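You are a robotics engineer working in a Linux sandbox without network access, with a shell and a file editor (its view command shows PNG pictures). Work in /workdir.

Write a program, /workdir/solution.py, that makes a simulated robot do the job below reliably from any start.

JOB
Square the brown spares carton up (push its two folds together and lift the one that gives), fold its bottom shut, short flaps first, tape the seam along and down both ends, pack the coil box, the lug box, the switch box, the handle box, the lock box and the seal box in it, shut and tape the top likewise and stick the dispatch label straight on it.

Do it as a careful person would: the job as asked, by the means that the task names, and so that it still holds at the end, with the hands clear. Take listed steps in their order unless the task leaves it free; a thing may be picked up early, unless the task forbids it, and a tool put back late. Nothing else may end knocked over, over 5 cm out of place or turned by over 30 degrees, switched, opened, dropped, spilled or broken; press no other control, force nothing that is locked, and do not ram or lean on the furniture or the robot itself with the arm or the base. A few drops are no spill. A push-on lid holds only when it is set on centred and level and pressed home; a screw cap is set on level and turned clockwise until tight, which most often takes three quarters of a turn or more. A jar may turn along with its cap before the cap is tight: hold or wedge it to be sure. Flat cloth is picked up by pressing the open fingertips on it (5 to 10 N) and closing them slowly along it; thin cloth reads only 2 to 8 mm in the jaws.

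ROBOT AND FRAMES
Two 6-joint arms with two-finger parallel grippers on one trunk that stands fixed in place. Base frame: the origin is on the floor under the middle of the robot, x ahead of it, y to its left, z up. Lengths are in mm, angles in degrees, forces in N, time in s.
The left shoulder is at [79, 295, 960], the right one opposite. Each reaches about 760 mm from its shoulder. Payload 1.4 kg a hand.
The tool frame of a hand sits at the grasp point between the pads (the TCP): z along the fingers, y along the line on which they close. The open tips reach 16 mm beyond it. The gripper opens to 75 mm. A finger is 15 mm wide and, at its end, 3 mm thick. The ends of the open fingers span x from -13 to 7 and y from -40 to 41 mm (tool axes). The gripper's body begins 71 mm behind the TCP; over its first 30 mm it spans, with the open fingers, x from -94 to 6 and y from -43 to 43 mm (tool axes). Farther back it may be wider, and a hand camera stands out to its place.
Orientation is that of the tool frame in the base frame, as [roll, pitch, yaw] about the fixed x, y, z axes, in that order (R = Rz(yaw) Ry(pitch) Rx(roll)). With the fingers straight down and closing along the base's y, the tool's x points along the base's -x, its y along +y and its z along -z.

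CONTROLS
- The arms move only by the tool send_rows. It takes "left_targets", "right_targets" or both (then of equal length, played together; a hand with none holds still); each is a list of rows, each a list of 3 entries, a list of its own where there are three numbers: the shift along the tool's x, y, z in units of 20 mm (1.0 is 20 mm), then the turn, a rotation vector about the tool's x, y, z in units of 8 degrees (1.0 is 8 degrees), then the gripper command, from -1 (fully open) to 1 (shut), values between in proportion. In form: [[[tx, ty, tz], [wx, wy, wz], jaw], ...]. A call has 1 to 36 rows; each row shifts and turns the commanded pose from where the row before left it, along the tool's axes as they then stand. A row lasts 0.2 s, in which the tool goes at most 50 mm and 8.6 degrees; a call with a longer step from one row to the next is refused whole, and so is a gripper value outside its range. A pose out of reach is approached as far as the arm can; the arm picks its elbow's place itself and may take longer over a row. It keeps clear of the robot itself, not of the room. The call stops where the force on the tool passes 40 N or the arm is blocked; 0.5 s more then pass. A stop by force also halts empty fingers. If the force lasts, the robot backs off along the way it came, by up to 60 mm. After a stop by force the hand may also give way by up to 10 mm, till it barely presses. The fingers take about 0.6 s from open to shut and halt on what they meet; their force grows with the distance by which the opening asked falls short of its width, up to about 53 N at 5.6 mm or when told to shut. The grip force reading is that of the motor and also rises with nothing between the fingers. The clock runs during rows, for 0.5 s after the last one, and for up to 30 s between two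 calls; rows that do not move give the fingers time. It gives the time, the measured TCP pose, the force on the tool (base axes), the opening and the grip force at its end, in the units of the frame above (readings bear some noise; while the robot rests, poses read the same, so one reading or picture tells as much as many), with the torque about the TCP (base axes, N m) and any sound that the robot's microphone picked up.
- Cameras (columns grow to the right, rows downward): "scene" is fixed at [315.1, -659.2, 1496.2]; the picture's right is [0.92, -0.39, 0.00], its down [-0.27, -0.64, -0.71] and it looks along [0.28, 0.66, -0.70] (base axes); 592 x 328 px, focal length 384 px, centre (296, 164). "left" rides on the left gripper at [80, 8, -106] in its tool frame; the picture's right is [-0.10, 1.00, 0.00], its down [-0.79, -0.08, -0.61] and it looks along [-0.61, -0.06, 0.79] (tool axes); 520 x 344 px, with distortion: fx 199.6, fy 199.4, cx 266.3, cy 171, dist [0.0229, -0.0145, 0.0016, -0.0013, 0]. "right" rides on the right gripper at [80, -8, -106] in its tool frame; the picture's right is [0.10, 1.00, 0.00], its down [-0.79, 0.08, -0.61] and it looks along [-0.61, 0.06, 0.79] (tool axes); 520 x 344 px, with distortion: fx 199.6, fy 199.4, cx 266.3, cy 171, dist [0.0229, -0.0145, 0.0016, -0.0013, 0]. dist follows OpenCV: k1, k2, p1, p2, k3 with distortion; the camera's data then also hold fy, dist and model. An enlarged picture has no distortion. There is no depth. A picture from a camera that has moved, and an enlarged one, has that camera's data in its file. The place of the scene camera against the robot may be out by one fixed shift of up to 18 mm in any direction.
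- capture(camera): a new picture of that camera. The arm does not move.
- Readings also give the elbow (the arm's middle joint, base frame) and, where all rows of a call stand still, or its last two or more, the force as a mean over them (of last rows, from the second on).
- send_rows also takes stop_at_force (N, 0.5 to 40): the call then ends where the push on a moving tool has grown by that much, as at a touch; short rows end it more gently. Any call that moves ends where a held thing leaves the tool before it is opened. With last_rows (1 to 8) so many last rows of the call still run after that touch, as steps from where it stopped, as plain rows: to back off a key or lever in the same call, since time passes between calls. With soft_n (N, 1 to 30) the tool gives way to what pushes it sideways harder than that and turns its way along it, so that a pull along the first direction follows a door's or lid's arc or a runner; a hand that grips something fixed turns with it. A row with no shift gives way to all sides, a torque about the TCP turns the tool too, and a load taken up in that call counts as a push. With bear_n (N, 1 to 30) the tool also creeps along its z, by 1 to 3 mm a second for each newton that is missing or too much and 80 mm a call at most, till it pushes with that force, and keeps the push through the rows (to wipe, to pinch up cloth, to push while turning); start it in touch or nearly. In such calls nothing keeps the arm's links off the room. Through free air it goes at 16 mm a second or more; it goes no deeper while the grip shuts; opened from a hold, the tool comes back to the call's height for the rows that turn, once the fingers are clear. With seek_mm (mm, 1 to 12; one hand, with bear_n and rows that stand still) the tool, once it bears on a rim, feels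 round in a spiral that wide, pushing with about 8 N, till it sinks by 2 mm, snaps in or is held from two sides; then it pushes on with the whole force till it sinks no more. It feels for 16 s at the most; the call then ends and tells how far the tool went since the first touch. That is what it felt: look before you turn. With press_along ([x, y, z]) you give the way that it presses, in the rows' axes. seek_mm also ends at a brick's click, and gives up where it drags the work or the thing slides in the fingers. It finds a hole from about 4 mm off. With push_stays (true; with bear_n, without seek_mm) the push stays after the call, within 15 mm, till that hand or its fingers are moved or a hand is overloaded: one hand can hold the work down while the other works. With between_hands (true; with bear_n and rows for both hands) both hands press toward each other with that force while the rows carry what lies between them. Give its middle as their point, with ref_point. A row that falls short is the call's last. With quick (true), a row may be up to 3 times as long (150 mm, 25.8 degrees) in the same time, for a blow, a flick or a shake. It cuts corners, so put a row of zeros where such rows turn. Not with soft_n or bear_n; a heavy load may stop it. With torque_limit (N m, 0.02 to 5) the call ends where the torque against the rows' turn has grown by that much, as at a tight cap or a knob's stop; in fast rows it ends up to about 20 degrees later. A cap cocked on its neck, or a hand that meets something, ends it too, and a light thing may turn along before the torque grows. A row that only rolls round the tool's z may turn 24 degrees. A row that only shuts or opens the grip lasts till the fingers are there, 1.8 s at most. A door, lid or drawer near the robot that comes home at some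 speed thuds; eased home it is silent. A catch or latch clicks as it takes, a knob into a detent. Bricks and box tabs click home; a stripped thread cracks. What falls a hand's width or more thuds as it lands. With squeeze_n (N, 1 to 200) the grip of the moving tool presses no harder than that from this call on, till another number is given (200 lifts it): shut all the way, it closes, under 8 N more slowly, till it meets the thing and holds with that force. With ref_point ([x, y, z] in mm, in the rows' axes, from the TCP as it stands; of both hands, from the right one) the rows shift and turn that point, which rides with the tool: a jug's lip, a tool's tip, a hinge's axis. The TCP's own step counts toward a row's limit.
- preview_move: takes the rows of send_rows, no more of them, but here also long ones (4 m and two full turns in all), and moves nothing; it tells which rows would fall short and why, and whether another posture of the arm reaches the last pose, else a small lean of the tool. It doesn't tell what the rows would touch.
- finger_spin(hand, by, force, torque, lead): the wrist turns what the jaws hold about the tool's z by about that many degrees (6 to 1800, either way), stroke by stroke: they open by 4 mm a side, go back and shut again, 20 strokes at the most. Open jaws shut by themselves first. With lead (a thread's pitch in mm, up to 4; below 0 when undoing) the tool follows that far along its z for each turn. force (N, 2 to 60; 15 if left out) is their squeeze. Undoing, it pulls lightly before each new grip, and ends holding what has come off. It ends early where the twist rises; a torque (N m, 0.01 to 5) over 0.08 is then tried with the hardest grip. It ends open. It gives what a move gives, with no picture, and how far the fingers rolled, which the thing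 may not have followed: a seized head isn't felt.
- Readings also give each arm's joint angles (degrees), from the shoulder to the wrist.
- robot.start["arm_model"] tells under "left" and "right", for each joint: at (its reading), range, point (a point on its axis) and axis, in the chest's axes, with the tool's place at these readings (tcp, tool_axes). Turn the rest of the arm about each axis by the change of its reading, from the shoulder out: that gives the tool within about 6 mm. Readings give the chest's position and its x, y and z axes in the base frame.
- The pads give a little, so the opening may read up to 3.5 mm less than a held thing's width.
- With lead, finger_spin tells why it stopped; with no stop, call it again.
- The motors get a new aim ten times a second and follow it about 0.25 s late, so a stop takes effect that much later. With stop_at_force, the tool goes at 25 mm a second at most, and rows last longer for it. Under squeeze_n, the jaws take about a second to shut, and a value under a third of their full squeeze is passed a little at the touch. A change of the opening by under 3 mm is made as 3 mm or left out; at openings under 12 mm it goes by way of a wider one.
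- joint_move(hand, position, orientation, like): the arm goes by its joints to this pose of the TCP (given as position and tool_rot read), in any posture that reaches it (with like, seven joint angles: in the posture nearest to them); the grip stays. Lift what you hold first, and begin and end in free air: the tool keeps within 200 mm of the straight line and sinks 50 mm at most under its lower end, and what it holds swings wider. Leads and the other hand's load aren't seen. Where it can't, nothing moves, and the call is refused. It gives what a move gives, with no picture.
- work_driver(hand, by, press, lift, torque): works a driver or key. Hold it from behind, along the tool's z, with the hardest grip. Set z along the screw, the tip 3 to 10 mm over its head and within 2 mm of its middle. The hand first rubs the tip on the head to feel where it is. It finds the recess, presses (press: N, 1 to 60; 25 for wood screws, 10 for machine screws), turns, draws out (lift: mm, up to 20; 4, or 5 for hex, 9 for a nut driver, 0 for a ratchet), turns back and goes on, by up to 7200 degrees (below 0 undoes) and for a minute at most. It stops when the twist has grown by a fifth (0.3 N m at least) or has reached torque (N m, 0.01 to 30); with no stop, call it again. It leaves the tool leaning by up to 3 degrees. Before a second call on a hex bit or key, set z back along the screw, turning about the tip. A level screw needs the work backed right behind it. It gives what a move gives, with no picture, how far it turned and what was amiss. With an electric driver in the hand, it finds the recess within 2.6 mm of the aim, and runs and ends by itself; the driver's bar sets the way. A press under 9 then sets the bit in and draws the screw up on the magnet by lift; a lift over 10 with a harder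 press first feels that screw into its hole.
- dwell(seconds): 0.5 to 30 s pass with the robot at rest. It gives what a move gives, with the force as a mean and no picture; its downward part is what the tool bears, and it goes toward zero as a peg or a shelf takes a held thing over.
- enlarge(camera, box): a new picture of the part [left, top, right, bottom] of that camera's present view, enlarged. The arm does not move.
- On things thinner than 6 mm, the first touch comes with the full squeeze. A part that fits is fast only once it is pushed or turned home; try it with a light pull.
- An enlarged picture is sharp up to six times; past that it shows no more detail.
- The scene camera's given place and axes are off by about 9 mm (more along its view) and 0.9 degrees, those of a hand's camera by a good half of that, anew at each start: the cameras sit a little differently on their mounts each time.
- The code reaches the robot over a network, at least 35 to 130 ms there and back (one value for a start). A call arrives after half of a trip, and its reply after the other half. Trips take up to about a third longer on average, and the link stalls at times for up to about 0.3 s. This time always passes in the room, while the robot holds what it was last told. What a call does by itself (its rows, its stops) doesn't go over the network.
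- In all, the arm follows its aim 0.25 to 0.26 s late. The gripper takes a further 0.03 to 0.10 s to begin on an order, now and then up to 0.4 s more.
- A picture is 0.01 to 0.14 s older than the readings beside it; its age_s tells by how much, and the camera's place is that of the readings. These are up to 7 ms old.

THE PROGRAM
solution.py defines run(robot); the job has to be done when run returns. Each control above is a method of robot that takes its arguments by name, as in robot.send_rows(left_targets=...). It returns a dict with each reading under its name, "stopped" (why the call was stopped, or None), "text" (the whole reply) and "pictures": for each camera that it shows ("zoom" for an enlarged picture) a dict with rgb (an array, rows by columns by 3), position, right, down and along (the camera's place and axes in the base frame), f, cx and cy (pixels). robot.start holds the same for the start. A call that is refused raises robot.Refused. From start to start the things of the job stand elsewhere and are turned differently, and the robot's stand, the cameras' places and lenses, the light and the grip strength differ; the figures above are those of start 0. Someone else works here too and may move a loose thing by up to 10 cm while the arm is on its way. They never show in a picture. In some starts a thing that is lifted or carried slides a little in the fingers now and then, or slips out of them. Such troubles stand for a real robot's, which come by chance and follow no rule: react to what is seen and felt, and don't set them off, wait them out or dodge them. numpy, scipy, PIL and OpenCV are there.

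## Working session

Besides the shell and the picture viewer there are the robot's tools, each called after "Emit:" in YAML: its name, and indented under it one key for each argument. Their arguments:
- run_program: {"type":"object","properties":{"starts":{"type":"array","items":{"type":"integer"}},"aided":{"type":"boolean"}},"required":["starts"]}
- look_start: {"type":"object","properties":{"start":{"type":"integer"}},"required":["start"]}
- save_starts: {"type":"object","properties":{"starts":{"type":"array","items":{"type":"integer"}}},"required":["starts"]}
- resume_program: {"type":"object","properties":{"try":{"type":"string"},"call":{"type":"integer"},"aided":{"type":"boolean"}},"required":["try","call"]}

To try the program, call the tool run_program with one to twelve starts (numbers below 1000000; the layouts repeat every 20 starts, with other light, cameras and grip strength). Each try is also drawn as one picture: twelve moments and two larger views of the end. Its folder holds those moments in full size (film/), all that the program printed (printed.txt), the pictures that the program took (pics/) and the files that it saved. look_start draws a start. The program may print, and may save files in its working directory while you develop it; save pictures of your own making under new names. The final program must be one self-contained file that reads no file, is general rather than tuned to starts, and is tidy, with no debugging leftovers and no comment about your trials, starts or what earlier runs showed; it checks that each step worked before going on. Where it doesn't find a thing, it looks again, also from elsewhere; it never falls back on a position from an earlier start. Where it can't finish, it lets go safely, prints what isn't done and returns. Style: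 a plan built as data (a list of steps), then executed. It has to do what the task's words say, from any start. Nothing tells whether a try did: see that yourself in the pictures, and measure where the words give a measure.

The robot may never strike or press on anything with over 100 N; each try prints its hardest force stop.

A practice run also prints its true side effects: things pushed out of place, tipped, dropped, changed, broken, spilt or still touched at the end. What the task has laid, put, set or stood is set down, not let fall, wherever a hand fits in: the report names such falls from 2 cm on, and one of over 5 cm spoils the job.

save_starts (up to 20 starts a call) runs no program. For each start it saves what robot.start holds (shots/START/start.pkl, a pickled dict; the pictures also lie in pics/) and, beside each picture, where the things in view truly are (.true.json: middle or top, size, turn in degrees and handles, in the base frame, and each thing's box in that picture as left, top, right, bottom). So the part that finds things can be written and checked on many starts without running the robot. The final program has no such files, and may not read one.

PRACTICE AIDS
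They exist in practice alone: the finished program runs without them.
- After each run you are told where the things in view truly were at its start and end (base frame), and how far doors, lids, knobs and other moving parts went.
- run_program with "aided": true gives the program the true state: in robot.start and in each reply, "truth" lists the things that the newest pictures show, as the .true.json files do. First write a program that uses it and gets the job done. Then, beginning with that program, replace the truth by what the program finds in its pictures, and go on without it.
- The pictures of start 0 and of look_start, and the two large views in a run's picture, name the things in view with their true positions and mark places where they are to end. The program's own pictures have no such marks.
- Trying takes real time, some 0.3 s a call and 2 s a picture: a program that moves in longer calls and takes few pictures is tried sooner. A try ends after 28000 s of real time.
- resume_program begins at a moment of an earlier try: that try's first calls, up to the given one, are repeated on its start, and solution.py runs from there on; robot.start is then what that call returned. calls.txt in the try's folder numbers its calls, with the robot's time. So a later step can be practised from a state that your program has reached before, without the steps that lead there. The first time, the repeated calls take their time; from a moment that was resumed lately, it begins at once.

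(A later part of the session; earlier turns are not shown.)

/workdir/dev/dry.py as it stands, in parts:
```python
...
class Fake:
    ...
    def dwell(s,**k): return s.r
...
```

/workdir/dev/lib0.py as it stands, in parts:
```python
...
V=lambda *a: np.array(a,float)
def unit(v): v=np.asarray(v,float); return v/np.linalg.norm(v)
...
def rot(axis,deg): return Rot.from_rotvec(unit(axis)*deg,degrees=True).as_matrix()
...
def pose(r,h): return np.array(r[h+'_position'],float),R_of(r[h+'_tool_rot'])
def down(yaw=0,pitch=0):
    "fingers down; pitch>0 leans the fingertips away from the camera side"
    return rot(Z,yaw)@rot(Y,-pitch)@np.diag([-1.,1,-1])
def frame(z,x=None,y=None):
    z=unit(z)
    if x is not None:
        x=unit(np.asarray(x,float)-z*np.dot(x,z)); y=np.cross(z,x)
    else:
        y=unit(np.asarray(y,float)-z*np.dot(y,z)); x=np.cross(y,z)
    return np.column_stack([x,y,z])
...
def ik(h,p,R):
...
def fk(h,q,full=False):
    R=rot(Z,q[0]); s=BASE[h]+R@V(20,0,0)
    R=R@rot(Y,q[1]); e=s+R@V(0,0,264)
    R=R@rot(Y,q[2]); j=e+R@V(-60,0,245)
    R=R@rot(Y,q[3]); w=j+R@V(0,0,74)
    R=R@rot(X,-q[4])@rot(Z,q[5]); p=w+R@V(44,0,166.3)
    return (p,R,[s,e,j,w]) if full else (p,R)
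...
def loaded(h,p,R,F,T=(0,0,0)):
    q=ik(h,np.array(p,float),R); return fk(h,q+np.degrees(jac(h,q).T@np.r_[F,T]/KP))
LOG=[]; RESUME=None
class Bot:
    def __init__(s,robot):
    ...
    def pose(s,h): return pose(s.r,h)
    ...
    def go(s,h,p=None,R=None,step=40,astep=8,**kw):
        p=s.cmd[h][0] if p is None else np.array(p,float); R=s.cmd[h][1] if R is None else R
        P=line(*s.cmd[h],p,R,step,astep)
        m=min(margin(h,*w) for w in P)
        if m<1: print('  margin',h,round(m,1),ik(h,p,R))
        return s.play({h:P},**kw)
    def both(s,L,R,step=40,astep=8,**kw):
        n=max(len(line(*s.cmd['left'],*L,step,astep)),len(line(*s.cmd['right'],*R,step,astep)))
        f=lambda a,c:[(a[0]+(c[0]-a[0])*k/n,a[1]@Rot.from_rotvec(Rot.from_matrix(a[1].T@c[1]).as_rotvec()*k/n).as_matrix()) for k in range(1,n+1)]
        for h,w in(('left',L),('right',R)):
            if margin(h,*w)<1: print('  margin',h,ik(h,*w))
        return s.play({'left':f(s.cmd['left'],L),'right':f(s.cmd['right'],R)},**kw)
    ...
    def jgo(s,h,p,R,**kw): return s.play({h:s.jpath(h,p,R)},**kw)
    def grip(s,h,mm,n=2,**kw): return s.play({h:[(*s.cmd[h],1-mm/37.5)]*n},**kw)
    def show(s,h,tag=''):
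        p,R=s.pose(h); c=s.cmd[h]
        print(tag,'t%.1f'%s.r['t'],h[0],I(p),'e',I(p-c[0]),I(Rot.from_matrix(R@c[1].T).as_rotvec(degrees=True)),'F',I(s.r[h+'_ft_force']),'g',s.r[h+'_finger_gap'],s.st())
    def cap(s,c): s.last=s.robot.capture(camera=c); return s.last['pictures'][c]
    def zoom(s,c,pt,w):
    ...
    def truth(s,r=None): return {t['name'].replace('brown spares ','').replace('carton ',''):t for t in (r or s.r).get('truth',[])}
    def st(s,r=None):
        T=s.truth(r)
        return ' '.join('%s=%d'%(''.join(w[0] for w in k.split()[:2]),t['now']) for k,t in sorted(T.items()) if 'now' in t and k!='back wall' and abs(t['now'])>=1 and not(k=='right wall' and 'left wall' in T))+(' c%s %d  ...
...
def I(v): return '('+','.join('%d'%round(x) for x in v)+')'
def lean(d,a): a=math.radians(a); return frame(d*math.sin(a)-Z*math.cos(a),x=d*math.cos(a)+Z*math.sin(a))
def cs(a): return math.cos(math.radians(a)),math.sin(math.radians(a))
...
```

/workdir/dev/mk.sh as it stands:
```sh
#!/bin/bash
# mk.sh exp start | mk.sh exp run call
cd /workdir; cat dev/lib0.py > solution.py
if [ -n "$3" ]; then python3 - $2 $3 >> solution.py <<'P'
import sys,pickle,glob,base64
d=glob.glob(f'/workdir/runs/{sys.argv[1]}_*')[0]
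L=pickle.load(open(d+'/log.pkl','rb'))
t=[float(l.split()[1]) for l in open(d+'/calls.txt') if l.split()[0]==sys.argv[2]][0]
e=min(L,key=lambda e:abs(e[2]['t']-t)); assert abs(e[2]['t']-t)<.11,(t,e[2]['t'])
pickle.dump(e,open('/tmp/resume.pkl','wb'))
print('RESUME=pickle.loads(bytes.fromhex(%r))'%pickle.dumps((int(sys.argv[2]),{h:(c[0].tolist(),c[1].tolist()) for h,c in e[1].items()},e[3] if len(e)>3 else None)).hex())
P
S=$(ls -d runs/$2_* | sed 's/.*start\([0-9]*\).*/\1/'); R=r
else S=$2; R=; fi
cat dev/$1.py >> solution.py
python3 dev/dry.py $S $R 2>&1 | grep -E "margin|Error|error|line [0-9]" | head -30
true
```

```bash
cd /workdir; cat >> dev/lib0.py <<'E'
def tipload(h,tip,R,F):
    return loaded(h,tip-R[:,2]*16,R,F,np.cross(R[:,2]*.016,F))
E
cat > dev/e7.py <<'E'
def run(robot):
    b=Bot(robot)
    c=V(499,-76,866); yaw=-93
    u=rot(Z,yaw)@X; v=rot(Z,yaw)@Y
    P=lambda a,bb,z: c+a*u+bb*v+z*Z
    def snap(): b.zoom('scene',P(0,0,0),600)
    L,R=b.cmd['left'],b.cmd['right']
    b.both((L[0]-50*u+20*v,L[1]),(R[0]+50*u+20*v,rot(u,8)@R[1]))
    def hands(al,F=3,out=0,up=0):
        r=[]
        for h,n in(('left',u),('right',-u)):
            c_,s_=cs(al); d=unit(n+.45*v); R=lean(-d,-35); f=n*c_-Z*s_
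            r.append(tipload(h,P(0,10,47)-n*108+55*(Z*c_+n*s_)-f*(4+out)+up*Z,R,f*F))
        return r
    b.both(*hands(0,0,60)); b.both(*hands(0,0,10),15); b.cap('scene')
    for al in (20,50,80,100,120,140,150):
        b.both(*hands(al),8); b.show('left',al); print(I(b.r['right_ft_force']))
    snap()
    for al in (120,90): b.both(*hands(al,0),8)
    b.both(*hands(80,0,0,80),10); b.show('left')
    for T in (10,30,60):
        b.both(*hands(60,0),10)
        for al in (90,120,150): b.both(*hands(al),8)
        for k in range(max(1,T//30)): robot.dwell(seconds=min(T,30))
        b.show('left')
        for al in (120,90): b.both(*hands(al,0),8)
        b.both(*hands(80,0,0,80),10); b.show('left',T)
    b.cap('left');b.grip('left',0,1)
E
dev/mk.sh e7 015 90
```

```text
  margin left [ -6.9  66.8  33.7  95.7 -40.   -6.1]
  File "/workdir/dev/dry.py", line 30, in <module>
  File "/workdir/solution.py", line 177, in run
  File "/workdir/solution.py", line 170, in hands
  File "/workdir/solution.py", line 156, in tipload
  File "/workdir/solution.py", line 61, in loaded
  File "/workdir/solution.py", line 55, in jac
  File "/workdir/solution.py", line 37, in fk
TypeError: 'NoneType' object is not subscriptable
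```

```bash
cd /workdir; python3 - <<'E'
s=open('dev/e7.py').read()
s=s.replace("""    b.both((L[0]-50*u+20*v,L[1]),(R[0]+50*u+20*v,rot(u,8)@R[1]))
""","""    def sq(o,phi,F,out=0):
        r=[]
        for h,n in(('left',u),('right',-u)):
            c_,s_=cs(phi); d=v*s_-Z*c_; R=frame(n*.62+d*.78,x=-(v*c_+Z*s_))
            r.append(loaded(h,o-n*(114+out)-R[:,2]*15,R,n*F))
        return r
    b.both(*sq(c,45,0,45)); b.both(*sq(c,45,3),8); c=V(455,-40,866); b.both(*sq(c,45,3),8); b.both(*sq(c,45,0,45),10); b.cap('scene'); b.grip('left',0,1); b.show('left')
    T=b.truth(); yaw=T['carton']['yaw']; u=rot(Z,yaw)@X; v=rot(Z,yaw)@Y
    if robot.__class__.__name__!='Fake': c=np.array(T['carton']['centre'])+76*v
""").replace("lean(-d,-35)","lean(-d,-(50-al*.12))")
open('dev/e7.py','w').write(s)
E
dev/mk.sh e7 015 90
```

```text
(no output)
```

Emit:
resume_program:
  try: "015_start7"
  call: 90
  aided: true

```text
start 7: the program ran to its end; ended at 318 s after 48 calls; force stops 0; side effects: spares switch box broken; picture: runs/017_start7/film.png
truly, at the start (base frame, mm): brown spares carton middle [430.0, -90.0, 742.0], turned -90.0 degrees; coil box middle [488.0, 293.0, 759.0], turned -1.0 degrees; brown spares carton inside top [385.0, -90.0, 818.0], turned -90.0 degrees; lug box middle [342.0, 326.0, 757.0], turned 164.0 degrees; switch box middle [434.0, 60.0, 755.0], turned 12.0 degrees; handle box middle [275.0, 266.0, 754.0], turned -1.0 degrees; lock box middle [288.0, 160.0, 753.0], turned 34.0 degrees; seal box middle [414.0, 139.0, 752.0], turned 17.0 degrees; dispatch label middle [590.0, 130.0, 815.0], turned -90.0 degrees; brown spares carton front bottom flap middle [341.0, -90.0, 742.0], turned to 0.0 degrees (shut 90.0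, open 0.0); brown spares carton left bottom flap middle [345.0, -55.0, 748.0], turned to 0.0 degrees (shut 90.0, open 0.0); brown spares carton back bottom flap middle [341.0, -240.0, 751.0], turned to 0.0 degrees (shut 90.0, open 0.0); brown spares carton left wall middle [430.0, -55.0, 748.0], turned to 2.0 degrees (shut 90.0, open 0.0); brown spares carton back wall middle [430.0, -240.0, 751.0], turned to 178.0 degrees (shut 90.0, open 0.0); brown spares carton left top flap middle [515.0, -55.0, 748.0], turned to 0.0 degrees (shut 90.0, open 0.0); brown spares carton front top flap middle [519.0, -90.0, 742.0], turned to 0.0 degrees (shut 90.0, open 0.0)
truly, at the end (base frame, mm): brown spares carton middle [384.0, -35.0, 866.0], turned -93.0 degrees; coil box middle [488.0, 293.0, 759.0], turned -1.0 degrees; brown spares carton inside top [461.0, -39.0, 911.0], turned -93.0 degrees; lug box middle [342.0, 326.0, 757.0], turned 164.0 degrees; switch box middle [434.0, 387.0, 755.0], turned 91.0 degrees; handle box middle [275.0, 266.0, 754.0], turned -1.0 degrees; lock box middle [288.0, 160.0, 753.0], turned 34.0 degrees; seal box middle [394.0, 243.0, 752.0], turned 90.0 degrees; brown spares carton right bottom flap middle [458.0, -116.0, 915.0], turned to 87.7 degrees (shut 90.0, open 0.0); brown spares carton left bottom flap middle [464.0, 31.0, 914.0], turned to 88.2 degrees (shut 90.0, open 0.0); brown spares carton back bottom flap middle [537.0, -50.0, 955.0], turned to -0.0 degrees (shut 90.0, open 0.0); brown spares carton front bottom flap middle [385.0, -35.0, 955.0], turned to 1.2 degrees (shut 90.0, open 0.0); brown spares carton right wall middle [454.0, -154.0, 866.0], turned to 87.6 degrees (shut 90.0, open 0.0); brown spares carton left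 wall middle [467.0, 69.0, 866.0], turned to 87.6 degrees (shut 90.0, open 0.0); brown spares carton back wall middle [537.0, -50.0, 866.0], turned to 92.4 degrees (shut 90.0, open 0.0); brown spares carton right top flap middle [454.0, -154.0, 782.0], turned to 0.1 degrees (shut 90.0, open 0.0)
truly, parts that move: brown spares carton front bottom flap turns from 90 (shut) to 0 (open) degrees: 0 at the start, 0 to 1.2 on the way, 1.2 at the end; brown spares carton left bottom flap turns from 90 (shut) to 0 (open) degrees: 0 at the start, -0.4 to 145.3 on the way, 88.2 at the end; brown spares carton back bottom flap turns from 90 (shut) to 0 (open) degrees: 0 at the start, 0 to 0 on the way, -0 at the end; brown spares carton left wall turns from 90 (shut) to 0 (open) degrees: 2 at the start, 2 to 88.1 on the way, 87.6 at the end; brown spares carton back wall turns from 90 (shut) to 0 (open) degrees: 178 at the start, 91.9 to 178 on the way, 92.4 at the end; brown spares carton left top flap turns from 90 (shut) to 0 (open) degrees: 0 at the start, 0 to 1.3 on the way, 1.3 at the end; brown spares carton front top flap turns from 90 (shut) to 0 (open) degrees: 0 at the start, 0 to 1.3 on the way, 1.3 at the end; brown spares carton right wall turns from 90 (shut) to 0 (open) degrees: 88.1 at the start, 87.2 to 88.1 on the way, 87.6 at the end
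 t160.0 l (459,128,873) e (4,-1,-2) (0,0,0) F (0,0,-1) g 0.0 lt=1 lw=87 c(382,-35,866) -94 90
20 t164.9 l (472,70,976) e (9,18,0) (2,-1,2) F (1,4,2) g 0.0 fb=1 lb=13 lw=87 rb=18 c(383,-35,866) -93 90
(-1,-4,2)
50 t166.4 l (472,52,960) e (12,19,6) (2,-2,3) F (-1,4,3) g 0.0 fb=1 lb=38 lt=1 lw=87 rb=44 c(383,-35,866) -93 90
(-2,-4,2)
80 t167.8 l (473,37,942) e (13,10,18) (0,-3,1) F (0,4,4) g 0.0 fb=1 lb=70 lw=87 rb=76 c(384,-35,866) -93 90
(0,-2,4)
100 t169.0 l (473,34,927) e (13,3,23) (-1,-3,0) F (0,1,3) g 0.0 fb=1 lb=93 lw=87 rb=98 c(384,-35,866) -93 90
(-1,1,3)
120 t170.2 l (477,31,912) e (15,-9,25) (-4,-4,-1) F (0,-2,4) g 0.0 fb=1 lb=111 lw=87 rb=114 c(384,-35,866) -93 90
(0,1,3)
140 t171.3 l (474,36,894) e (9,-18,21) (-4,-3,-2) F (-2,-2,2) g 0.0 lb=131 lt=1 lw=87 rb=131 c(384,-35,866) -93 90
(1,3,1)
150 t172.3 l (475,44,887) e (8,-18,17) (-4,-3,-2) F (0,-2,3) g 0.0 lb=144 lt=1 lw=87 rb=142 c(384,-35,866) -93 90
(-1,2,2)
 t178.1 l (467,24,1020) e (-1,1,1) (0,0,0) F (-1,2,0) g 0.0 fb=1 lb=76 lw=87 rb=75 c(384,-35,866) -93 90
 t184.5 l (470,45,887) e (3,-17,17) (-4,-2,-2) F (-2,-1,4) g 0.0 lb=145 lt=1 lw=87 rb=144 c(384,-35,866) -93 90
10 t200.7 l (470,25,1017) e (1,2,-2) (0,0,0) F (-1,1,-2) g 0.0 fb=1 lb=88 lw=87 rb=87 c(384,-35,866) -93 90
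 t207.2 l (470,46,887) e (3,-16,17) (-4,-2,-1) F (-1,-2,3) g 0.0 lb=145 lt=1 lw=87 rb=144 c(384,-35,866) -93 90
30 t243.4 l (469,25,1020) e (1,2,1) (0,0,0) F (-2,1,-1) g 0.0 fb=1 lb=88 lw=87 rb=87 c(384,-35,866) -93 90
 t250.0 l (470,45,886) e (4,-17,17) (-4,-2,-2) F (-2,-3,2) g 0.0 lb=145 lt=1 lw=87 rb=144 c(384,-35,866) -93 90
60 t316.8 l (469,25,1020) e (1,1,2) (0,0,0) F (-1,1,-1) g 0.0 fb=1 lb=88 lw=87 rb=87 c(384,-35,866) -93 90
```

```bash
cd /workdir; tail -2 runs/017_start7/calls.txt; cat > dev/e8.py <<'E'
def run(robot):
    b=Bot(robot)
    c=V(461,-42,866); yaw=-93
    u=rot(Z,yaw)@X; v=rot(Z,yaw)@Y
    P=lambda a,bb,z: c+a*u+bb*v+z*Z
    def snap(): b.zoom('scene',P(0,0,0),600)
    def hands(al,F=4,out=0,up=0):
        r=[]
        for h,m,n in(('left',u,v),('right',-u,-v)):
            c_,s_=cs(al); d=unit(m+(.7 if h=='left' else .35)*v); R=lean(-d,-45); f=n*c_-Z*s_
            r.append(tipload(h,P(0,0,50.5)-n*75+55*(Z*c_+n*s_)-f*(4+out)+up*Z-m*al*.3,R,f*F))
        return r
    b.both(*hands(0,0,-30,55));b.both(*hands(0,0,35,55)); b.both(*hands(0,0,35),15); b.cap('scene')
    for al in (0,20,50,80,95,110):
        b.both(*hands(al,4 if al else 0),8); b.show('left',al); print(I(b.r['right_ft_force']))
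    snap(); robot.dwell(seconds=12)
    b.both(*hands(80,0,0,80),10); b.show('left')
    b.jgo('right',V(350,-330,980),down(30,20)); snap(); b.cap('left'); b.cap('right'); b.grip('left',0,1)
E
dev/mk.sh e8 017 $(tail -1 runs/017_start7/calls.txt | cut -d' ' -f1)
```

```text
137 316.8 s capture
138 317.6 s send_rows
  File "/workdir/dev/dry.py", line 30, in <module>
  File "/workdir/solution.py", line 170, in run
  File "/workdir/solution.py", line 168, in hands
  File "/workdir/solution.py", line 156, in tipload
  File "/workdir/solution.py", line 61, in loaded
  File "/workdir/solution.py", line 55, in jac
  File "/workdir/solution.py", line 37, in fk
TypeError: 'NoneType' object is not subscriptable
```

```bash
cd /workdir; python3 - <<'E'
s=open('dev/lib0.py').read()
s=s.replace("q=ik(h,np.array(p,float),R); return fk(h,q+","q=ik(h,np.array(p,float),R)\n    if q is None: print('  margin none',h,p); return p,R\n    return fk(h,q+")
open('dev/lib0.py','w').write(s)
E
dev/mk.sh e8 017 138; sed -i 's/(.7 if h==.left. else .35)\*v); R=lean(-d,-45)/(.6 if h=="left" else .7)*v); R=lean(-d,-55)/' dev/e8.py; echo; dev/mk.sh e8 017 138
```

```text
  margin none right [ 570.6  -58.4 1037.8]
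  margin right None
```

Emit:
resume_program:
  try: "017_start7"
  call: 138
  aided: true

```text
start 7: the program ran to its end; ended at 350 s after 19 calls; force stops 0; side effects: spares switch box broken; picture: runs/018_start7/film.png
truly, at the start (base frame, mm): brown spares carton middle [430.0, -90.0, 742.0], turned -90.0 degrees; coil box middle [488.0, 293.0, 759.0], turned -1.0 degrees; brown spares carton inside top [385.0, -90.0, 818.0], turned -90.0 degrees; lug box middle [342.0, 326.0, 757.0], turned 164.0 degrees; switch box middle [434.0, 60.0, 755.0], turned 12.0 degrees; handle box middle [275.0, 266.0, 754.0], turned -1.0 degrees; lock box middle [288.0, 160.0, 753.0], turned 34.0 degrees; seal box middle [414.0, 139.0, 752.0], turned 17.0 degrees; dispatch label middle [590.0, 130.0, 815.0], turned -90.0 degrees; brown spares carton front bottom flap middle [341.0, -90.0, 742.0], turned to 0.0 degrees (shut 90.0, open 0.0); brown spares carton left bottom flap middle [345.0, -55.0, 748.0], turned to 0.0 degrees (shut 90.0, open 0.0); brown spares carton back bottom flap middle [341.0, -240.0, 751.0], turned to 0.0 degrees (shut 90.0, open 0.0); brown spares carton left wall middle [430.0, -55.0, 748.0], turned to 2.0 degrees (shut 90.0, open 0.0); brown spares carton back wall middle [430.0, -240.0, 751.0], turned to 178.0 degrees (shut 90.0, open 0.0); brown spares carton left top flap middle [515.0, -55.0, 748.0], turned to 0.0 degrees (shut 90.0, open 0.0); brown spares carton front top flap middle [519.0, -90.0, 742.0], turned to 0.0 degrees (shut 90.0, open 0.0)
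truly, at the end (base frame, mm): brown spares carton middle [422.0, -32.0, 866.0], turned -113.0 degrees; coil box middle [488.0, 293.0, 759.0], turned -1.0 degrees; brown spares carton inside top [493.0, -63.0, 911.0], turned -113.0 degrees; lug box middle [342.0, 326.0, 757.0], turned 164.0 degrees; switch box middle [434.0, 387.0, 755.0], turned 91.0 degrees; handle box middle [275.0, 266.0, 754.0], turned -1.0 degrees; lock box middle [288.0, 160.0, 753.0], turned 34.0 degrees; seal box middle [394.0, 243.0, 752.0], turned 90.0 degrees; dispatch label middle [590.0, 130.0, 815.0], turned -90.0 degrees; brown spares carton front bottom flap middle [426.0, -34.0, 955.0], turned to 5.6 degrees (shut 90.0, open 0.0); brown spares carton left bottom flap middle [520.0, 3.0, 915.0], turned to 88.1 degrees (shut 90.0, open 0.0); brown spares carton back bottom flap middle [540.0, -90.0, 948.0], turned to 35.9 degrees (shut 90.0, open 0.0); brown spares carton right bottom flap middle [463.0, -134.0, 914.0], turned to 88.1 degrees (shut 90.0, open 0.0); brown spares carton left wall middle [536.0, 37.0, 866.0], turned to 87.9 degrees (shut 90.0, open 0.0); brown spares carton right wall middle [447.0, -168.0, 866.0], turned to 87.9 degrees (shut 90.0, open 0.0); brown spares carton back wall middle [561.0, -98.0, 866.0], turned to 92.1 degrees (shut 90.0, open 0.0)
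truly, parts that move: brown spares carton front bottom flap turns from 90 (shut) to 0 (open) degrees: 0 at the start, 0 to 18 on the way, 5.6 at the end; brown spares carton left bottom flap turns from 90 (shut) to 0 (open) degrees: 0 at the start, -0.4 to 145.3 on the way, 88.1 at the end; brown spares carton back bottom flap turns from 90 (shut) to 0 (open) degrees: 0 at the start, 0 to 76.8 on the way, 35.9 at the end; brown spares carton left wall turns from 90 (shut) to 0 (open) degrees: 2 at the start, 2 to 88.3 on the way, 87.9 at the end; brown spares carton back wall turns from 90 (shut) to 0 (open) degrees: 178 at the start, 91.7 to 178 on the way, 92.1 at the end; brown spares carton left top flap turns from 90 (shut) to 0 (open) degrees: 0 at the start, 0 to 1.3 on the way, 1.3 at the end; brown spares carton front top flap turns from 90 (shut) to 0 (open) degrees: 0 at the start, 0 to 1.3 on the way, 0.4 at the end; brown spares carton right wall turns from 90 (shut) to 0 (open) degrees: 88.1 at the start, 87.2 to 88.3 on the way, 87.9 at the end
0 t322.8 l (372,-26,980) e (-4,0,-1) (0,1,-1) F (-1,0,0) g 0.0 bb=5 fb=1 lb=88 lw=87 rb=87 c(380,-35,866) -94 89
(2,1,1)
20 t324.7 l (388,-25,978) e (-25,-11,-2) (-1,4,-4) F (-5,-1,0) g 0.0 bb=21 fb=12 lb=88 lw=87 rb=88 c(380,-34,866) -96 90
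(5,2,3)
50 t326.3 l (402,-21,965) e (-23,-18,16) (-3,3,-5) F (-6,0,3) g 0.0 bb=46 fb=18 lb=88 lw=87 rb=88 c(391,-35,866) -100 90
(5,3,1)
80 t327.8 l (409,-8,927) e (-16,-14,13) (-3,2,-4) F (-3,1,2) g 0.0 bb=76 fb=6 lb=88 lw=87 rb=89 c(411,-35,866) -102 90
(1,1,5)
95 t329.0 l (420,9,902) e (0,-2,6) (-1,0,-1) F (-1,0,0) g 0.0 bb=36 fb=5 lb=88 lw=88 rb=97 c(422,-30,866) -114 90
(1,0,1)
110 t330.2 l (413,15,885) e (1,1,5) (0,0,0) F (0,0,0) g 0.0 bb=36 fb=5 lb=88 rb=107 rw=87 c(423,-30,866) -114 90
(2,1,1)
 t346.6 l (437,-4,1017) e (3,2,-2) (0,0,0) F (0,1,-1) g 0.0 bb=35 fb=5 lb=88 lw=87 rb=88 c(422,-32,866) -113 90
```

```bash
cd /workdir; cat > dev/e8.py <<'E'
def run(robot):
    b=Bot(robot)
    c=V(461,-42,866); yaw=-93
    u=rot(Z,yaw)@X; v=rot(Z,yaw)@Y
    P=lambda a,bb,z: c+a*u+bb*v+z*Z
    def snap(): b.zoom('scene',P(0,0,0),600)
    RL=lean(-unit(u+.5*v),-40); t=P(-102,0,49)
    b.go('left',*tipload('left',t+40*Z,RL,0*Z)); b.go('left',*tipload('left',t,RL,-15*Z),step=10); b.show('left')
    def hand(n,al,F=6,out=0,up=0):
        c_,s_=cs(al); R=lean(-unit(-u+(.25 if n@v<0 else .5)*v),-55); f=n*c_-Z*s_
        return tipload('right',P(-30,0,50.5)-n*75+58*(Z*c_+n*s_)-f*(4+out)+up*Z,R,f*F)
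    b.cap('scene')
    for n in (v,-v):
        b.go('right',*hand(n,0,0,-40,40)); b.go('right',*hand(n,0,0,25,40)); b.go('right',*hand(n,0,0,25),15)
        for al in (10,30,50,70,90,100):
            b.go('right',*hand(n,al,6 if al<100 else 10),8); b.show('right',al)
        robot.dwell(seconds=12)
        b.go('right',*hand(n,80,0,0,80),10); b.show('right')
    b.jgo('right',V(350,-330,980),down(30,20)); snap(); b.cap('left'); b.cap('right'); b.grip('left',0,1)
E
dev/mk.sh e8 017 138
```

```text
(no output)
```

Emit:
resume_program:
  try: "017_start7"
  call: 138
  aided: true

```text
start 7: the program ran to its end; ended at 383 s after 31 calls; force stops 0; side effects: spares switch box broken; picture: runs/019_start7/film.png
truly, at the start (base frame, mm): brown spares carton middle [430.0, -90.0, 742.0], turned -90.0 degrees; coil box middle [488.0, 293.0, 759.0], turned -1.0 degrees; brown spares carton inside top [385.0, -90.0, 818.0], turned -90.0 degrees; lug box middle [342.0, 326.0, 757.0], turned 164.0 degrees; switch box middle [434.0, 60.0, 755.0], turned 12.0 degrees; handle box middle [275.0, 266.0, 754.0], turned -1.0 degrees; lock box middle [288.0, 160.0, 753.0], turned 34.0 degrees; seal box middle [414.0, 139.0, 752.0], turned 17.0 degrees; dispatch label middle [590.0, 130.0, 815.0], turned -90.0 degrees; brown spares carton front bottom flap middle [341.0, -90.0, 742.0], turned to 0.0 degrees (shut 90.0, open 0.0); brown spares carton left bottom flap middle [345.0, -55.0, 748.0], turned to 0.0 degrees (shut 90.0, open 0.0); brown spares carton back bottom flap middle [341.0, -240.0, 751.0], turned to 0.0 degrees (shut 90.0, open 0.0); brown spares carton left wall middle [430.0, -55.0, 748.0], turned to 2.0 degrees (shut 90.0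, open 0.0); brown spares carton back wall middle [430.0, -240.0, 751.0], turned to 178.0 degrees (shut 90.0, open 0.0); brown spares carton left top flap middle [515.0, -55.0, 748.0], turned to 0.0 degrees (shut 90.0, open 0.0); brown spares carton front top flap middle [519.0, -90.0, 742.0], turned to 0.0 degrees (shut 90.0, open 0.0)
truly, at the end (base frame, mm): brown spares carton middle [419.0, -78.0, 866.0], turned -88.0 degrees; coil box middle [488.0, 293.0, 759.0], turned -1.0 degrees; lug box middle [342.0, 326.0, 757.0], turned 164.0 degrees; switch box middle [434.0, 387.0, 755.0], turned 91.0 degrees; handle box middle [275.0, 266.0, 754.0], turned -1.0 degrees; lock box middle [288.0, 160.0, 753.0], turned 34.0 degrees; seal box middle [394.0, 243.0, 752.0], turned 90.0 degrees; dispatch label middle [590.0, 130.0, 815.0], turned -90.0 degrees; brown spares carton left wall middle [492.0, 33.0, 866.0], turned to 87.4 degrees (shut 90.0, open 0.0); brown spares carton left top flap middle [492.0, 32.0, 782.0], turned to 1.2 degrees (shut 90.0, open 0.0); brown spares carton left bottom flap middle [491.0, -5.0, 915.0], turned to 87.9 degrees (shut 90.0, open 0.0); brown spares carton front top flap middle [420.0, -78.0, 778.0], turned to 1.6 degrees (shut 90.0, open 0.0); brown spares carton front bottom flap middle [418.0, -78.0, 955.0], turned to -0.7 degrees (shut 90.0, open 0.0); label feeder middle [616.0, 130.0, 777.0], turned -90.0 degrees; brown spares carton right wall middle [499.0, -190.0, 866.0], turned to 87.4 degrees (shut 90.0, open 0.0); brown spares carton right bottom flap middle [500.0, -152.0, 915.0], turned to 87.2 degrees (shut 90.0, open 0.0)
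truly, parts that move: brown spares carton front bottom flap turns from 90 (shut) to 0 (open) degrees: 0 at the start, -0.7 to 8 on the way, -0.7 at the end; brown spares carton left bottom flap turns from 90 (shut) to 0 (open) degrees: 0 at the start, 0 to 106.2 on the way, 87.9 at the end; brown spares carton back bottom flap turns from 90 (shut) to 0 (open) degrees: 0 at the start, 0 to 0 on the way, -0 at the end; brown spares carton left wall turns from 90 (shut) to 0 (open) degrees: 2 at the start, 2 to 87.9 on the way, 87.4 at the end; brown spares carton back wall turns from 90 (shut) to 0 (open) degrees: 178 at the start, 92.1 to 178 on the way, 92.6 at the end; brown spares carton left top flap turns from 90 (shut) to 0 (open) degrees: 0 at the start, 0 to 1.3 on the way, 1.2 at the end; brown spares carton front top flap turns from 90 (shut) to 0 (open) degrees: 0 at the start, -3.1 to 4.4 on the way, 1.6 at the end; brown spares carton right bottom flap turns from 90 (shut) to 0 (open) degrees: 87.7 at the start, 87.2 to 92.8 on the way, 87.2 at the end
 t321.7 l (447,88,918) e (34,-16,57) (-6,-9,0) F (-2,4,17) g 0.0 fb=1 lb=88 lt=1 lw=87 rb=87 c(389,-35,866) -93 90
10 t327.5 r (410,-31,988) e (-7,-1,-6) (-1,2,1) F (-1,0,-1) g 0.0 fb=1 lb=88 lt=1 lw=87 rb=87 c(420,-65,871) -80 92
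30 t328.8 r (424,-33,975) e (-2,2,2) (1,0,0) F (0,0,0) g 0.0 fb=2 lb=88 lt=1 lw=87 rb=87 c(430,-63,880) -80 95
50 t330.2 r (429,-36,949) e (-1,3,3) (0,0,0) F (-1,-1,0) g 0.0 fb=1 lb=88 lt=1 lw=87 rb=87 c(435,-62,885) -80 97
70 t331.5 r (425,-38,924) e (-1,3,8) (1,0,0) F (-1,0,1) g 0.0 fb=1 lb=88 lt=1 lw=87 rb=87 c(439,-59,872) -83 92
90 t332.9 r (420,-36,902) e (4,4,12) (1,-2,0) F (-2,-1,2) g 0.0 fb=4 lb=88 lt=1 lw=87 rb=87 c(443,-61,870) -81 91
100 t334.6 r (408,-38,884) e (20,14,30) (4,-6,1) F (-3,-2,6) g 0.0 fb=8 lb=88 lt=1 lw=87 rb=87 c(443,-61,866) -81 90
 t351.3 r (438,-22,1014) e (1,0,-6) (0,1,0) F (1,0,0) g 0.0 fb=1 lb=87 lt=1 lw=87 rb=87 c(438,-62,866) -81 90
10 t357.0 r (492,-22,963) e (3,-2,-3) (0,0,0) F (1,0,0) g 0.0 lb=87 lt=1 lw=87 rb=87 c(434,-62,866) -83 90
30 t358.3 r (471,-26,948) e (3,-1,-1) (0,0,0) F (1,1,0) g 0.0 lb=87 lt=1 lw=87 rb=87 c(421,-64,866) -83 84
50 t359.7 r (459,-29,931) e (4,2,2) (1,0,0) F (3,0,1) g 0.0 lb=95 lt=1 lw=87 rb=87 c(412,-65,865) -83 80
70 t360.8 r (454,-35,912) e (3,1,3) (1,0,0) F (1,-1,1) g 0.0 lb=105 lt=1 lw=87 rb=87 c(405,-66,864) -83 77
90 t362.0 r (466,-36,912) e (9,4,20) (1,-2,0) F (0,0,8) g 0.0 lb=103 lt=1 lw=87 rb=87 c(411,-65,864) -84 80
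100 t363.4 r (473,-42,907) e (19,11,44) (3,-6,0) F (0,1,14) g 0.0 ft=4 lb=106 lt=1 lw=87 rb=92 c(414,-67,867) -85 82
 t379.9 r (480,-31,1012) e (2,-5,-8) (-1,0,-1) F (0,-2,0) g 0.0 lb=88 lt=1 lw=87 rb=87 c(426,-71,880) -85 91
```

```bash
cd /workdir; sed -i "s/b.go('left',\*tipload('left',t,RL,-15\*Z),step=10); b.show('left')/b.go('left',*tipload('left',t,RL,0*Z),step=10); b.show('left'); b.go('left',*tipload('left',t,RL,-12*Z),step=10); b.show('left')/; s/t=P(-102,0,49)/t=P(-98,0,49)/" dev/e8.py; dev/mk.sh e8 017 138
```

```text
(no output)
```

Emit:
resume_program:
  try: "017_start7"
  call: 138
  aided: true

```text
start 7: the program ran to its end; ended at 384 s after 32 calls; force stops 0; side effects: spares switch box broken; spares left bottom is still touched; spares front bottom is still touched; picture: runs/020_start7/film.png
truly, at the start (base frame, mm): brown spares carton middle [430.0, -90.0, 742.0], turned -90.0 degrees; coil box middle [488.0, 293.0, 759.0], turned -1.0 degrees; brown spares carton inside top [385.0, -90.0, 818.0], turned -90.0 degrees; lug box middle [342.0, 326.0, 757.0], turned 164.0 degrees; switch box middle [434.0, 60.0, 755.0], turned 12.0 degrees; handle box middle [275.0, 266.0, 754.0], turned -1.0 degrees; lock box middle [288.0, 160.0, 753.0], turned 34.0 degrees; seal box middle [414.0, 139.0, 752.0], turned 17.0 degrees; dispatch label middle [590.0, 130.0, 815.0], turned -90.0 degrees; brown spares carton front bottom flap middle [341.0, -90.0, 742.0], turned to 0.0 degrees (shut 90.0, open 0.0); brown spares carton left bottom flap middle [345.0, -55.0, 748.0], turned to 0.0 degrees (shut 90.0, open 0.0); brown spares carton back bottom flap middle [341.0, -240.0, 751.0], turned to 0.0 degrees (shut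 90.0, open 0.0); brown spares carton left wall middle [430.0, -55.0, 748.0], turned to 2.0 degrees (shut 90.0, open 0.0); brown spares carton back wall middle [430.0, -240.0, 751.0], turned to 178.0 degrees (shut 90.0, open 0.0); brown spares carton left top flap middle [515.0, -55.0, 748.0], turned to 0.0 degrees (shut 90.0, open 0.0); brown spares carton front top flap middle [519.0, -90.0, 742.0], turned to 0.0 degrees (shut 90.0, open 0.0)
truly, at the end (base frame, mm): brown spares carton middle [343.0, 68.0, 866.0], turned -124.0 degrees; brown spares carton inside top [407.0, 26.0, 911.0], turned -124.0 degrees; lug box middle [342.0, 326.0, 757.0], turned 164.0 degrees; switch box middle [434.0, 387.0, 755.0], turned 91.0 degrees; handle box middle [275.0, 266.0, 754.0], turned -1.0 degrees; lock box middle [288.0, 160.0, 753.0], turned 34.0 degrees; dispatch label middle [590.0, 130.0, 815.0], turned -90.0 degrees; brown spares carton left bottom flap middle [451.0, 95.0, 886.0], turned to 134.9 degrees (shut 90.0, open 0.0); brown spares carton left wall middle [467.0, 117.0, 866.0], turned to 87.8 degrees (shut 90.0, open 0.0); brown spares carton front bottom flap middle [342.0, 69.0, 955.0], turned to -1.4 degrees (shut 90.0, open 0.0); brown spares carton left top flap middle [466.0, 116.0, 782.0], turned to 1.2 degrees (shut 90.0, open 0.0); brown spares carton back wall middle [467.0, -21.0, 866.0], turned to 92.2 degrees (shut 90.0, open 0.0); brown spares carton back bottom flap middle [467.0, -21.0, 955.0], turned to 1.5 degrees (shut 90.0, open 0.0); brown spares carton front top flap middle [344.0, 67.0, 778.0], turned to 2.5 degrees (shut 90.0, open 0.0); brown spares carton right bottom flap middle [365.0, -39.0, 915.0], turned to 87.5 degrees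 (shut 90.0, open 0.0); brown spares carton back top flap middle [467.0, -21.0, 778.0], turned to 0.3 degrees (shut 90.0, open 0.0)
truly, parts that move: brown spares carton front bottom flap turns from 90 (shut) to 0 (open) degrees: 0 at the start, -2.7 to 1.2 on the way, -1.4 at the end; brown spares carton left bottom flap turns from 90 (shut) to 0 (open) degrees: 0 at the start, 0 to 144.9 on the way, 134.9 at the end; brown spares carton back bottom flap turns from 90 (shut) to 0 (open) degrees: 0 at the start, 0 to 7.3 on the way, 1.5 at the end; brown spares carton left wall turns from 90 (shut) to 0 (open) degrees: 2 at the start, 2 to 92.4 on the way, 87.8 at the end; brown spares carton back wall turns from 90 (shut) to 0 (open) degrees: 178 at the start, 87.6 to 178 on the way, 92.2 at the end; brown spares carton left top flap turns from 90 (shut) to 0 (open) degrees: 0 at the start, 0 to 1.3 on the way, 1.2 at the end; brown spares carton front top flap turns from 90 (shut) to 0 (open) degrees: 0 at the start, 0 to 3 on the way, 2.5 at the end; brown spares carton right bottom flap turns from 90 (shut) to 0 (open) degrees: 87.7 at the start, 87.5 to 131.3 on the way, 87.5 at the end
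 t320.3 l (463,68,931) e (1,2,4) (0,0,0) F (0,0,1) g 0.0 fb=1 lb=88 lt=1 lw=87 rb=87 c(384,-35,866) -93 90
 t322.6 l (435,87,884) e (12,-5,11) (-2,-3,-1) F (0,0,1) g 0.0 lb=143 lt=1 lw=87 rb=87 c(380,25,898) -96 88
10 t328.3 r (414,-28,996) e (-3,2,2) (0,0,0) F (1,0,0) g 0.0 fb=-2 ft=1 lb=141 lt=1 lw=87 rb=88 c(378,36,901) -98 87
30 t329.7 r (429,-31,982) e (2,5,9) (1,-1,0) F (-1,0,0) g 0.0 fb=-1 ft=1 lb=142 lt=1 lw=88 rb=99 c(377,30,900) -98 87
50 t331.0 r (434,-35,961) e (5,4,16) (2,-3,0) F (-1,0,3) g 0.0 fb=-1 lb=144 lt=1 lw=89 rb=104 c(379,18,896) -96 89
70 t332.4 r (443,-34,958) e (17,6,41) (4,-6,0) F (-3,-5,11) g 0.0 fb=-2 lb=143 lt=1 lw=87 rb=103 c(383,17,896) -93 90
90 t333.7 r (423,-36,899) e (7,3,9) (1,-2,0) F (-1,0,2) g 0.0 fb=-1 lb=143 lt=1 lw=87 rb=108 c(365,19,867) -103 90
100 t335.5 r (402,-43,870) e (15,8,17) (2,-4,0) F (1,0,3) g 0.0 fb=-1 lb=143 lt=1 lw=91 rb=131 c(358,21,866) -106 90
 t352.2 r (437,-22,1014) e (0,1,-6) (0,1,0) F (-1,0,0) g 0.0 fb=-1 ft=1 lb=143 lt=1 lw=90 rb=87 c(358,21,867) -106 90
10 t357.9 r (496,-22,966) e (7,-2,-1) (0,-1,0) F (1,0,1) g 0.0 bb=2 fb=-1 ft=1 lb=139 lt=1 lw=92 rb=87 c(345,41,866) -115 90
30 t359.3 r (477,-25,954) e (9,1,5) (1,-2,0) F (1,0,0) g 0.0 bb=3 fb=-1 ft=2 lb=137 lt=1 lw=92 rb=87 c(338,55,866) -120 90
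50 t360.6 r (476,-23,956) e (21,8,27) (4,-6,0) F (3,0,8) g 0.0 bb=6 fb=-1 ft=2 lb=137 lt=1 lw=91 rb=87 c(338,56,866) -120 90
70 t361.8 r (477,-23,959) e (27,13,49) (6,-8,0) F (4,2,10) g 0.0 bb=7 fb=-1 ft=3 lb=137 lt=1 lw=91 rb=87 c(337,56,866) -120 90
90 t362.9 r (482,-23,961) e (25,17,69) (8,-9,1) F (-3,-2,16) g 0.0 bb=6 fb=-1 ft=2 lb=137 lt=1 lw=91 rb=87 c(338,56,866) -120 90
100 t364.3 r (488,-27,962) e (34,26,98) (11,-12,2) F (-3,-5,22) g 0.0 bb=2 fb=-1 ft=1 lb=133 lt=1 lw=87 rb=87 c(344,65,866) -120 90
 t380.8 r (480,-28,1015) e (3,-2,-5) (0,0,0) F (-2,0,0) g 0.0 bb=1 fb=-1 ft=2 lb=134 lt=1 lw=87 rb=87 c(343,68,866) -124 90
```

```bash
cd /workdir; cat > dev/e8.py <<'E'
def run(robot):
    b=Bot(robot)
    c=V(461,-42,866); yaw=-93
    u=rot(Z,yaw)@X; v=rot(Z,yaw)@Y
    P=lambda a,bb,z: c+a*u+bb*v+z*Z
    def snap(): b.zoom('scene',P(0,0,0),600)
    RL=lean(-u,-45); t=P(-15,-75,95); RR=lean(-unit(-u+.5*v),-55)
    def hand(h,R,a,n,al,F=6,out=0,up=0,off=0):
        c_,s_=cs(al); f=n*c_-Z*s_
        return tipload(h,P(a,0,50.5)-n*(75-off)+58*(Z*c_+n*s_)-f*(4+out)+up*Z,R,f*F)
    b.go('right',*hand('right',RR,40,-v,0,0,-40,40))
    b.jaw['left']=-1; b.go('left',*tipload('left',t+55*Z,RL,0*Z)); b.go('left',*tipload('left',t,RL,0*Z),step=15); b.grip('left',0,4); b.go('left',*tipload('left',t,RL,-10*Z),step=10); b.cap('scene'); b.show('left')
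    H=lambda *a: hand('right',RR,15,-v,*a)
    b.go('right',*H(0,0,30,40)); b.go('right',*H(0,0,30),15)
    for al in (10,30,50,70,90,95):
        b.go('right',*H(al,7 if al<95 else 12),8); b.show('right',al)
    b.go('left',*tipload('left',t,RL,0*Z),step=10); b.grip('left',36,3)
    for al in (10,30,50,70,90,95):
        b.go('left',*hand('left',RL,-15,v,al,7 if al<95 else 12,off=18),8); b.show('left',al)
    robot.dwell(seconds=12)
    b.go('right',*H(80,0,0,80),10); b.show('right')
    b.jgo('right',V(350,-330,980),down(30,20)); snap(); b.cap('left'); b.cap('right'); b.grip('right',0,1); b.show('left')
E
dev/mk.sh e8 017 138
```

```text
(no output)
```

Emit:
resume_program:
  try: "017_start7"
  call: 138
  aided: true

```text
start 7: the program ran to its end; ended at 368 s after 30 calls; force stops 0; side effects: spares switch box broken; spares front bottom is still touched; picture: runs/021_start7/film.png
truly, at the start (base frame, mm): brown spares carton middle [430.0, -90.0, 742.0], turned -90.0 degrees; coil box middle [488.0, 293.0, 759.0], turned -1.0 degrees; brown spares carton inside top [385.0, -90.0, 818.0], turned -90.0 degrees; lug box middle [342.0, 326.0, 757.0], turned 164.0 degrees; switch box middle [434.0, 60.0, 755.0], turned 12.0 degrees; handle box middle [275.0, 266.0, 754.0], turned -1.0 degrees; lock box middle [288.0, 160.0, 753.0], turned 34.0 degrees; seal box middle [414.0, 139.0, 752.0], turned 17.0 degrees; dispatch label middle [590.0, 130.0, 815.0], turned -90.0 degrees; brown spares carton front bottom flap middle [341.0, -90.0, 742.0], turned to 0.0 degrees (shut 90.0, open 0.0); brown spares carton left bottom flap middle [345.0, -55.0, 748.0], turned to 0.0 degrees (shut 90.0, open 0.0); brown spares carton back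 bottom flap middle [341.0, -240.0, 751.0], turned to 0.0 degrees (shut 90.0, open 0.0); brown spares carton left wall middle [430.0, -55.0, 748.0], turned to 2.0 degrees (shut 90.0, open 0.0); brown spares carton back wall middle [430.0, -240.0, 751.0], turned to 178.0 degrees (shut 90.0, open 0.0); brown spares carton left top flap middle [515.0, -55.0, 748.0], turned to 0.0 degrees (shut 90.0, open 0.0); brown spares carton front top flap middle [519.0, -90.0, 742.0], turned to 0.0 degrees (shut 90.0, open 0.0)
truly, at the end (base frame, mm): brown spares carton middle [407.0, -35.0, 866.0], turned -100.0 degrees; coil box middle [488.0, 293.0, 759.0], turned -1.0 degrees; brown spares carton inside top [483.0, -48.0, 910.0], turned -100.0 degrees; lug box middle [342.0, 326.0, 757.0], turned 164.0 degrees; switch box middle [434.0, 387.0, 755.0], turned 91.0 degrees; handle box middle [275.0, 266.0, 754.0], turned -1.0 degrees; lock box middle [288.0, 160.0, 753.0], turned 34.0 degrees; seal box middle [394.0, 243.0, 752.0], turned 90.0 degrees; dispatch label middle [590.0, 130.0, 815.0], turned -90.0 degrees; brown spares carton front bottom flap middle [412.0, -36.0, 955.0], turned to 6.0 degrees (shut 90.0, open 0.0); brown spares carton left bottom flap middle [498.0, 27.0, 913.0], turned to 88.8 degrees (shut 90.0, open 0.0); brown spares carton back bottom flap middle [530.0, -50.0, 938.0], turned to 53.1 degrees (shut 90.0, open 0.0); brown spares carton right bottom flap middle [469.0, -117.0, 913.0], turned to 87.7 degrees (shut 90.0, open 0.0); brown spares carton left wall middle [502.0, 65.0, 865.0], turned to 92.4 degrees (shut 90.0, open 0.0); brown spares carton back wall middle [559.0, -55.0, 864.0], turned to 87.6 degrees (shut 90.0, open 0.0);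 brown spares carton right wall middle [464.0, -155.0, 865.0], turned to 92.4 degrees (shut 90.0, open 0.0)
truly, parts that move: brown spares carton front bottom flap turns from 90 (shut) to 0 (open) degrees: 0 at the start, -1 to 8.8 on the way, 6 at the end; brown spares carton left bottom flap turns from 90 (shut) to 0 (open) degrees: 0 at the start, 0 to 90.1 on the way, 88.8 at the end; brown spares carton back bottom flap turns from 90 (shut) to 0 (open) degrees: 0 at the start, 0 to 90.3 on the way, 53.1 at the end; brown spares carton left wall turns from 90 (shut) to 0 (open) degrees: 2 at the start, 2 to 92.4 on the way, 92.4 at the end; brown spares carton back wall turns from 90 (shut) to 0 (open) degrees: 178 at the start, 87.6 to 178 on the way, 87.6 at the end; brown spares carton left top flap turns from 90 (shut) to 0 (open) degrees: 0 at the start, 0 to 1.3 on the way, 1.2 at the end; brown spares carton front top flap turns from 90 (shut) to 0 (open) degrees: 0 at the start, -1.4 to 14.4 on the way, -1.4 at the end; brown spares carton right bottom flap turns from 90 (shut) to 0 (open) degrees: 87.7 at the start, 87.7 to 91.2 on the way, 87.7 at the end
 t324.6 l (389,-7,968) e (18,-20,41) (-8,-6,-1) F (0,3,8) g 2.4 fb=-1 lb=88 lw=87 rb=87 c(388,-35,866) -92 90
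10 t329.7 r (512,-64,987) e (34,-1,28) (1,-9,-2) F (5,-1,3) g 0.0 bb=17 fb=6 ft=8 lb=88 lw=89 rb=87 c(370,-35,865) -92 87
30 t331.0 r (488,-66,971) e (32,3,30) (3,-9,0) F (5,1,3) g 0.0 bb=39 fb=5 ft=10 lb=88 lw=88 rb=87 c(369,-35,865) -92 88
50 t332.4 r (483,-68,962) e (42,8,41) (4,-12,0) F (4,2,6) g 0.0 bb=44 fb=4 ft=14 lb=88 lw=87 rb=88 c(368,-35,864) -92 89
70 t333.6 r (481,-68,956) e (44,13,55) (5,-14,0) F (3,1,6) g 0.0 bb=50 bt=1 fb=4 lb=88 lw=87 rb=88 c(368,-35,864) -92 89
90 t334.7 r (488,-70,948) e (44,16,62) (5,-14,1) F (3,2,6) g 0.0 bb=53 bt=1 fb=4 lb=88 lw=87 rb=88 c(368,-35,864) -92 89
95 t336.3 r (491,-72,938) e (63,28,82) (8,-19,1) F (2,1,10) g 0.0 bb=59 bt=1 fb=4 lb=88 lw=87 rb=88 c(368,-35,864) -92 89
10 t341.7 l (417,-6,977) e (-38,3,-15) (2,10,-2) F (-6,1,0) g 35.9 bb=76 fb=8 lb=89 lw=92 rb=88 c(384,-31,870) -98 91
30 t342.9 l (442,-8,980) e (-25,-3,7) (-1,5,-1) F (-4,2,2) g 35.9 bb=90 fb=6 lb=90 lw=92 rb=90 c(409,-35,869) -98 93
50 t344.2 l (440,-7,964) e (-31,-6,16) (-2,6,-1) F (-4,1,3) g 35.9 bb=90 bt=18 fb=8 lb=90 lw=92 rb=90 c(408,-35,866) -98 92
70 t345.6 l (437,-7,948) e (-27,-7,27) (-3,4,-1) F (-4,1,7) g 35.9 bb=90 bt=18 fb=7 lb=90 lw=92 rb=90 c(408,-35,866) -98 92
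90 t347.0 l (437,-8,947) e (-14,-9,51) (-4,1,-1) F (-4,3,17) g 35.9 bb=90 bt=18 fb=8 lb=90 lw=92 rb=90 c(408,-35,866) -98 92
95 t348.6 l (436,-7,946) e (3,-21,79) (-9,-5,-1) F (-4,1,21) g 36.2 bb=90 bt=18 fb=7 lb=90 lw=92 rb=90 c(408,-35,866) -98 92
 t365.3 r (472,-70,1014) e (0,-1,-6) (-1,1,0) F (0,0,0) g 0.0 bb=53 fb=6 ft=-1 lb=88 lw=92 rb=91 c(406,-35,866) -100 91
 t368.2 l (434,-8,947) e (2,-22,80) (-9,-4,-1) F (-3,2,22) g 35.9 bb=53 fb=6 lb=88 lw=92 rb=87 c(407,-35,866) -100 91
```

```bash
cd /workdir; tail -1 runs/021_start7/calls.txt; cat > dev/e9.py <<'E'
def run(robot):
    b=Bot(robot); fake=robot.__class__.__name__=='Fake'
    c=V(483,-48,866); yaw=-100
    U=lambda: rot(Z,yaw)@X; W=lambda: rot(Z,yaw)@Y
    P=lambda a,bb,z: c+a*U()+bb*W()+z*Z
    def snap(): b.zoom('scene',P(0,0,0),600)
    def upd():
        nonlocal c,yaw
        b.cap('scene'); T=b.truth(b.last); print(b.st(b.last))
        if not fake: yaw=T['carton']['yaw']; c=np.array(T['carton']['centre'])+76*W(); c[2]=866
    b.go('left',*b.pose('left'),step=15); b.grip('left',75); b.go('left',b.cmd['left'][0]+80*Z,step=15); upd()
    def pinch(al,N=0,T=0,out=0):
        Q=rot(U(),-al); R=Q@lean(-U(),-45); p=P(-40,-75,50.5)+Q@Z*(62+out)
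        return loaded('left',p,R,-N*Z,-T*U())
    b.go('left',*pinch(3,out=50)); b.go('left',*pinch(3),step=15); b.grip('left',0,4)
    c=V(450,-100,866); yaw=-60
    b.go('left',*pinch(3),step=10,astep=4); upd(); b.show('left')
    for al in (3,20,40,60,75):
        b.go('left',*pinch(al,8,max(0,.42-.5*cs(al)[1])),step=8,astep=4); b.show('left',al)
    robot.dwell(seconds=10); b.go('left',*pinch(45),step=8,astep=4); b.grip('left',30); b.go('left',*pinch(35,out=20),step=10); b.go('left',b.cmd['left'][0]+50*Z); upd()
    R=lean(-U(),-45); H=lambda z,F=0: tipload('left',P(-30,0,52+z),R,-F*Z)
    b.jaw['left']=-1; b.go('left',*H(80)); b.go('left',*H(35),step=12); b.go('left',*H(25,8),step=10); b.show('left'); b.grip('left',50); b.show('left')
    b.jaw['left']=1-34/37.5; b.go('left',*H(0,15),step=10); b.show('left'); robot.dwell(seconds=10)
    for F in (12,9,6,12): b.go('left',*H(0,F),step=10); b.show('left',F)
    snap(); b.cap('left'); b.cap('right'); b.grip('right',0,1)
E
dev/mk.sh e9 021 168
```

```text
168 368.2 s send_rows
```

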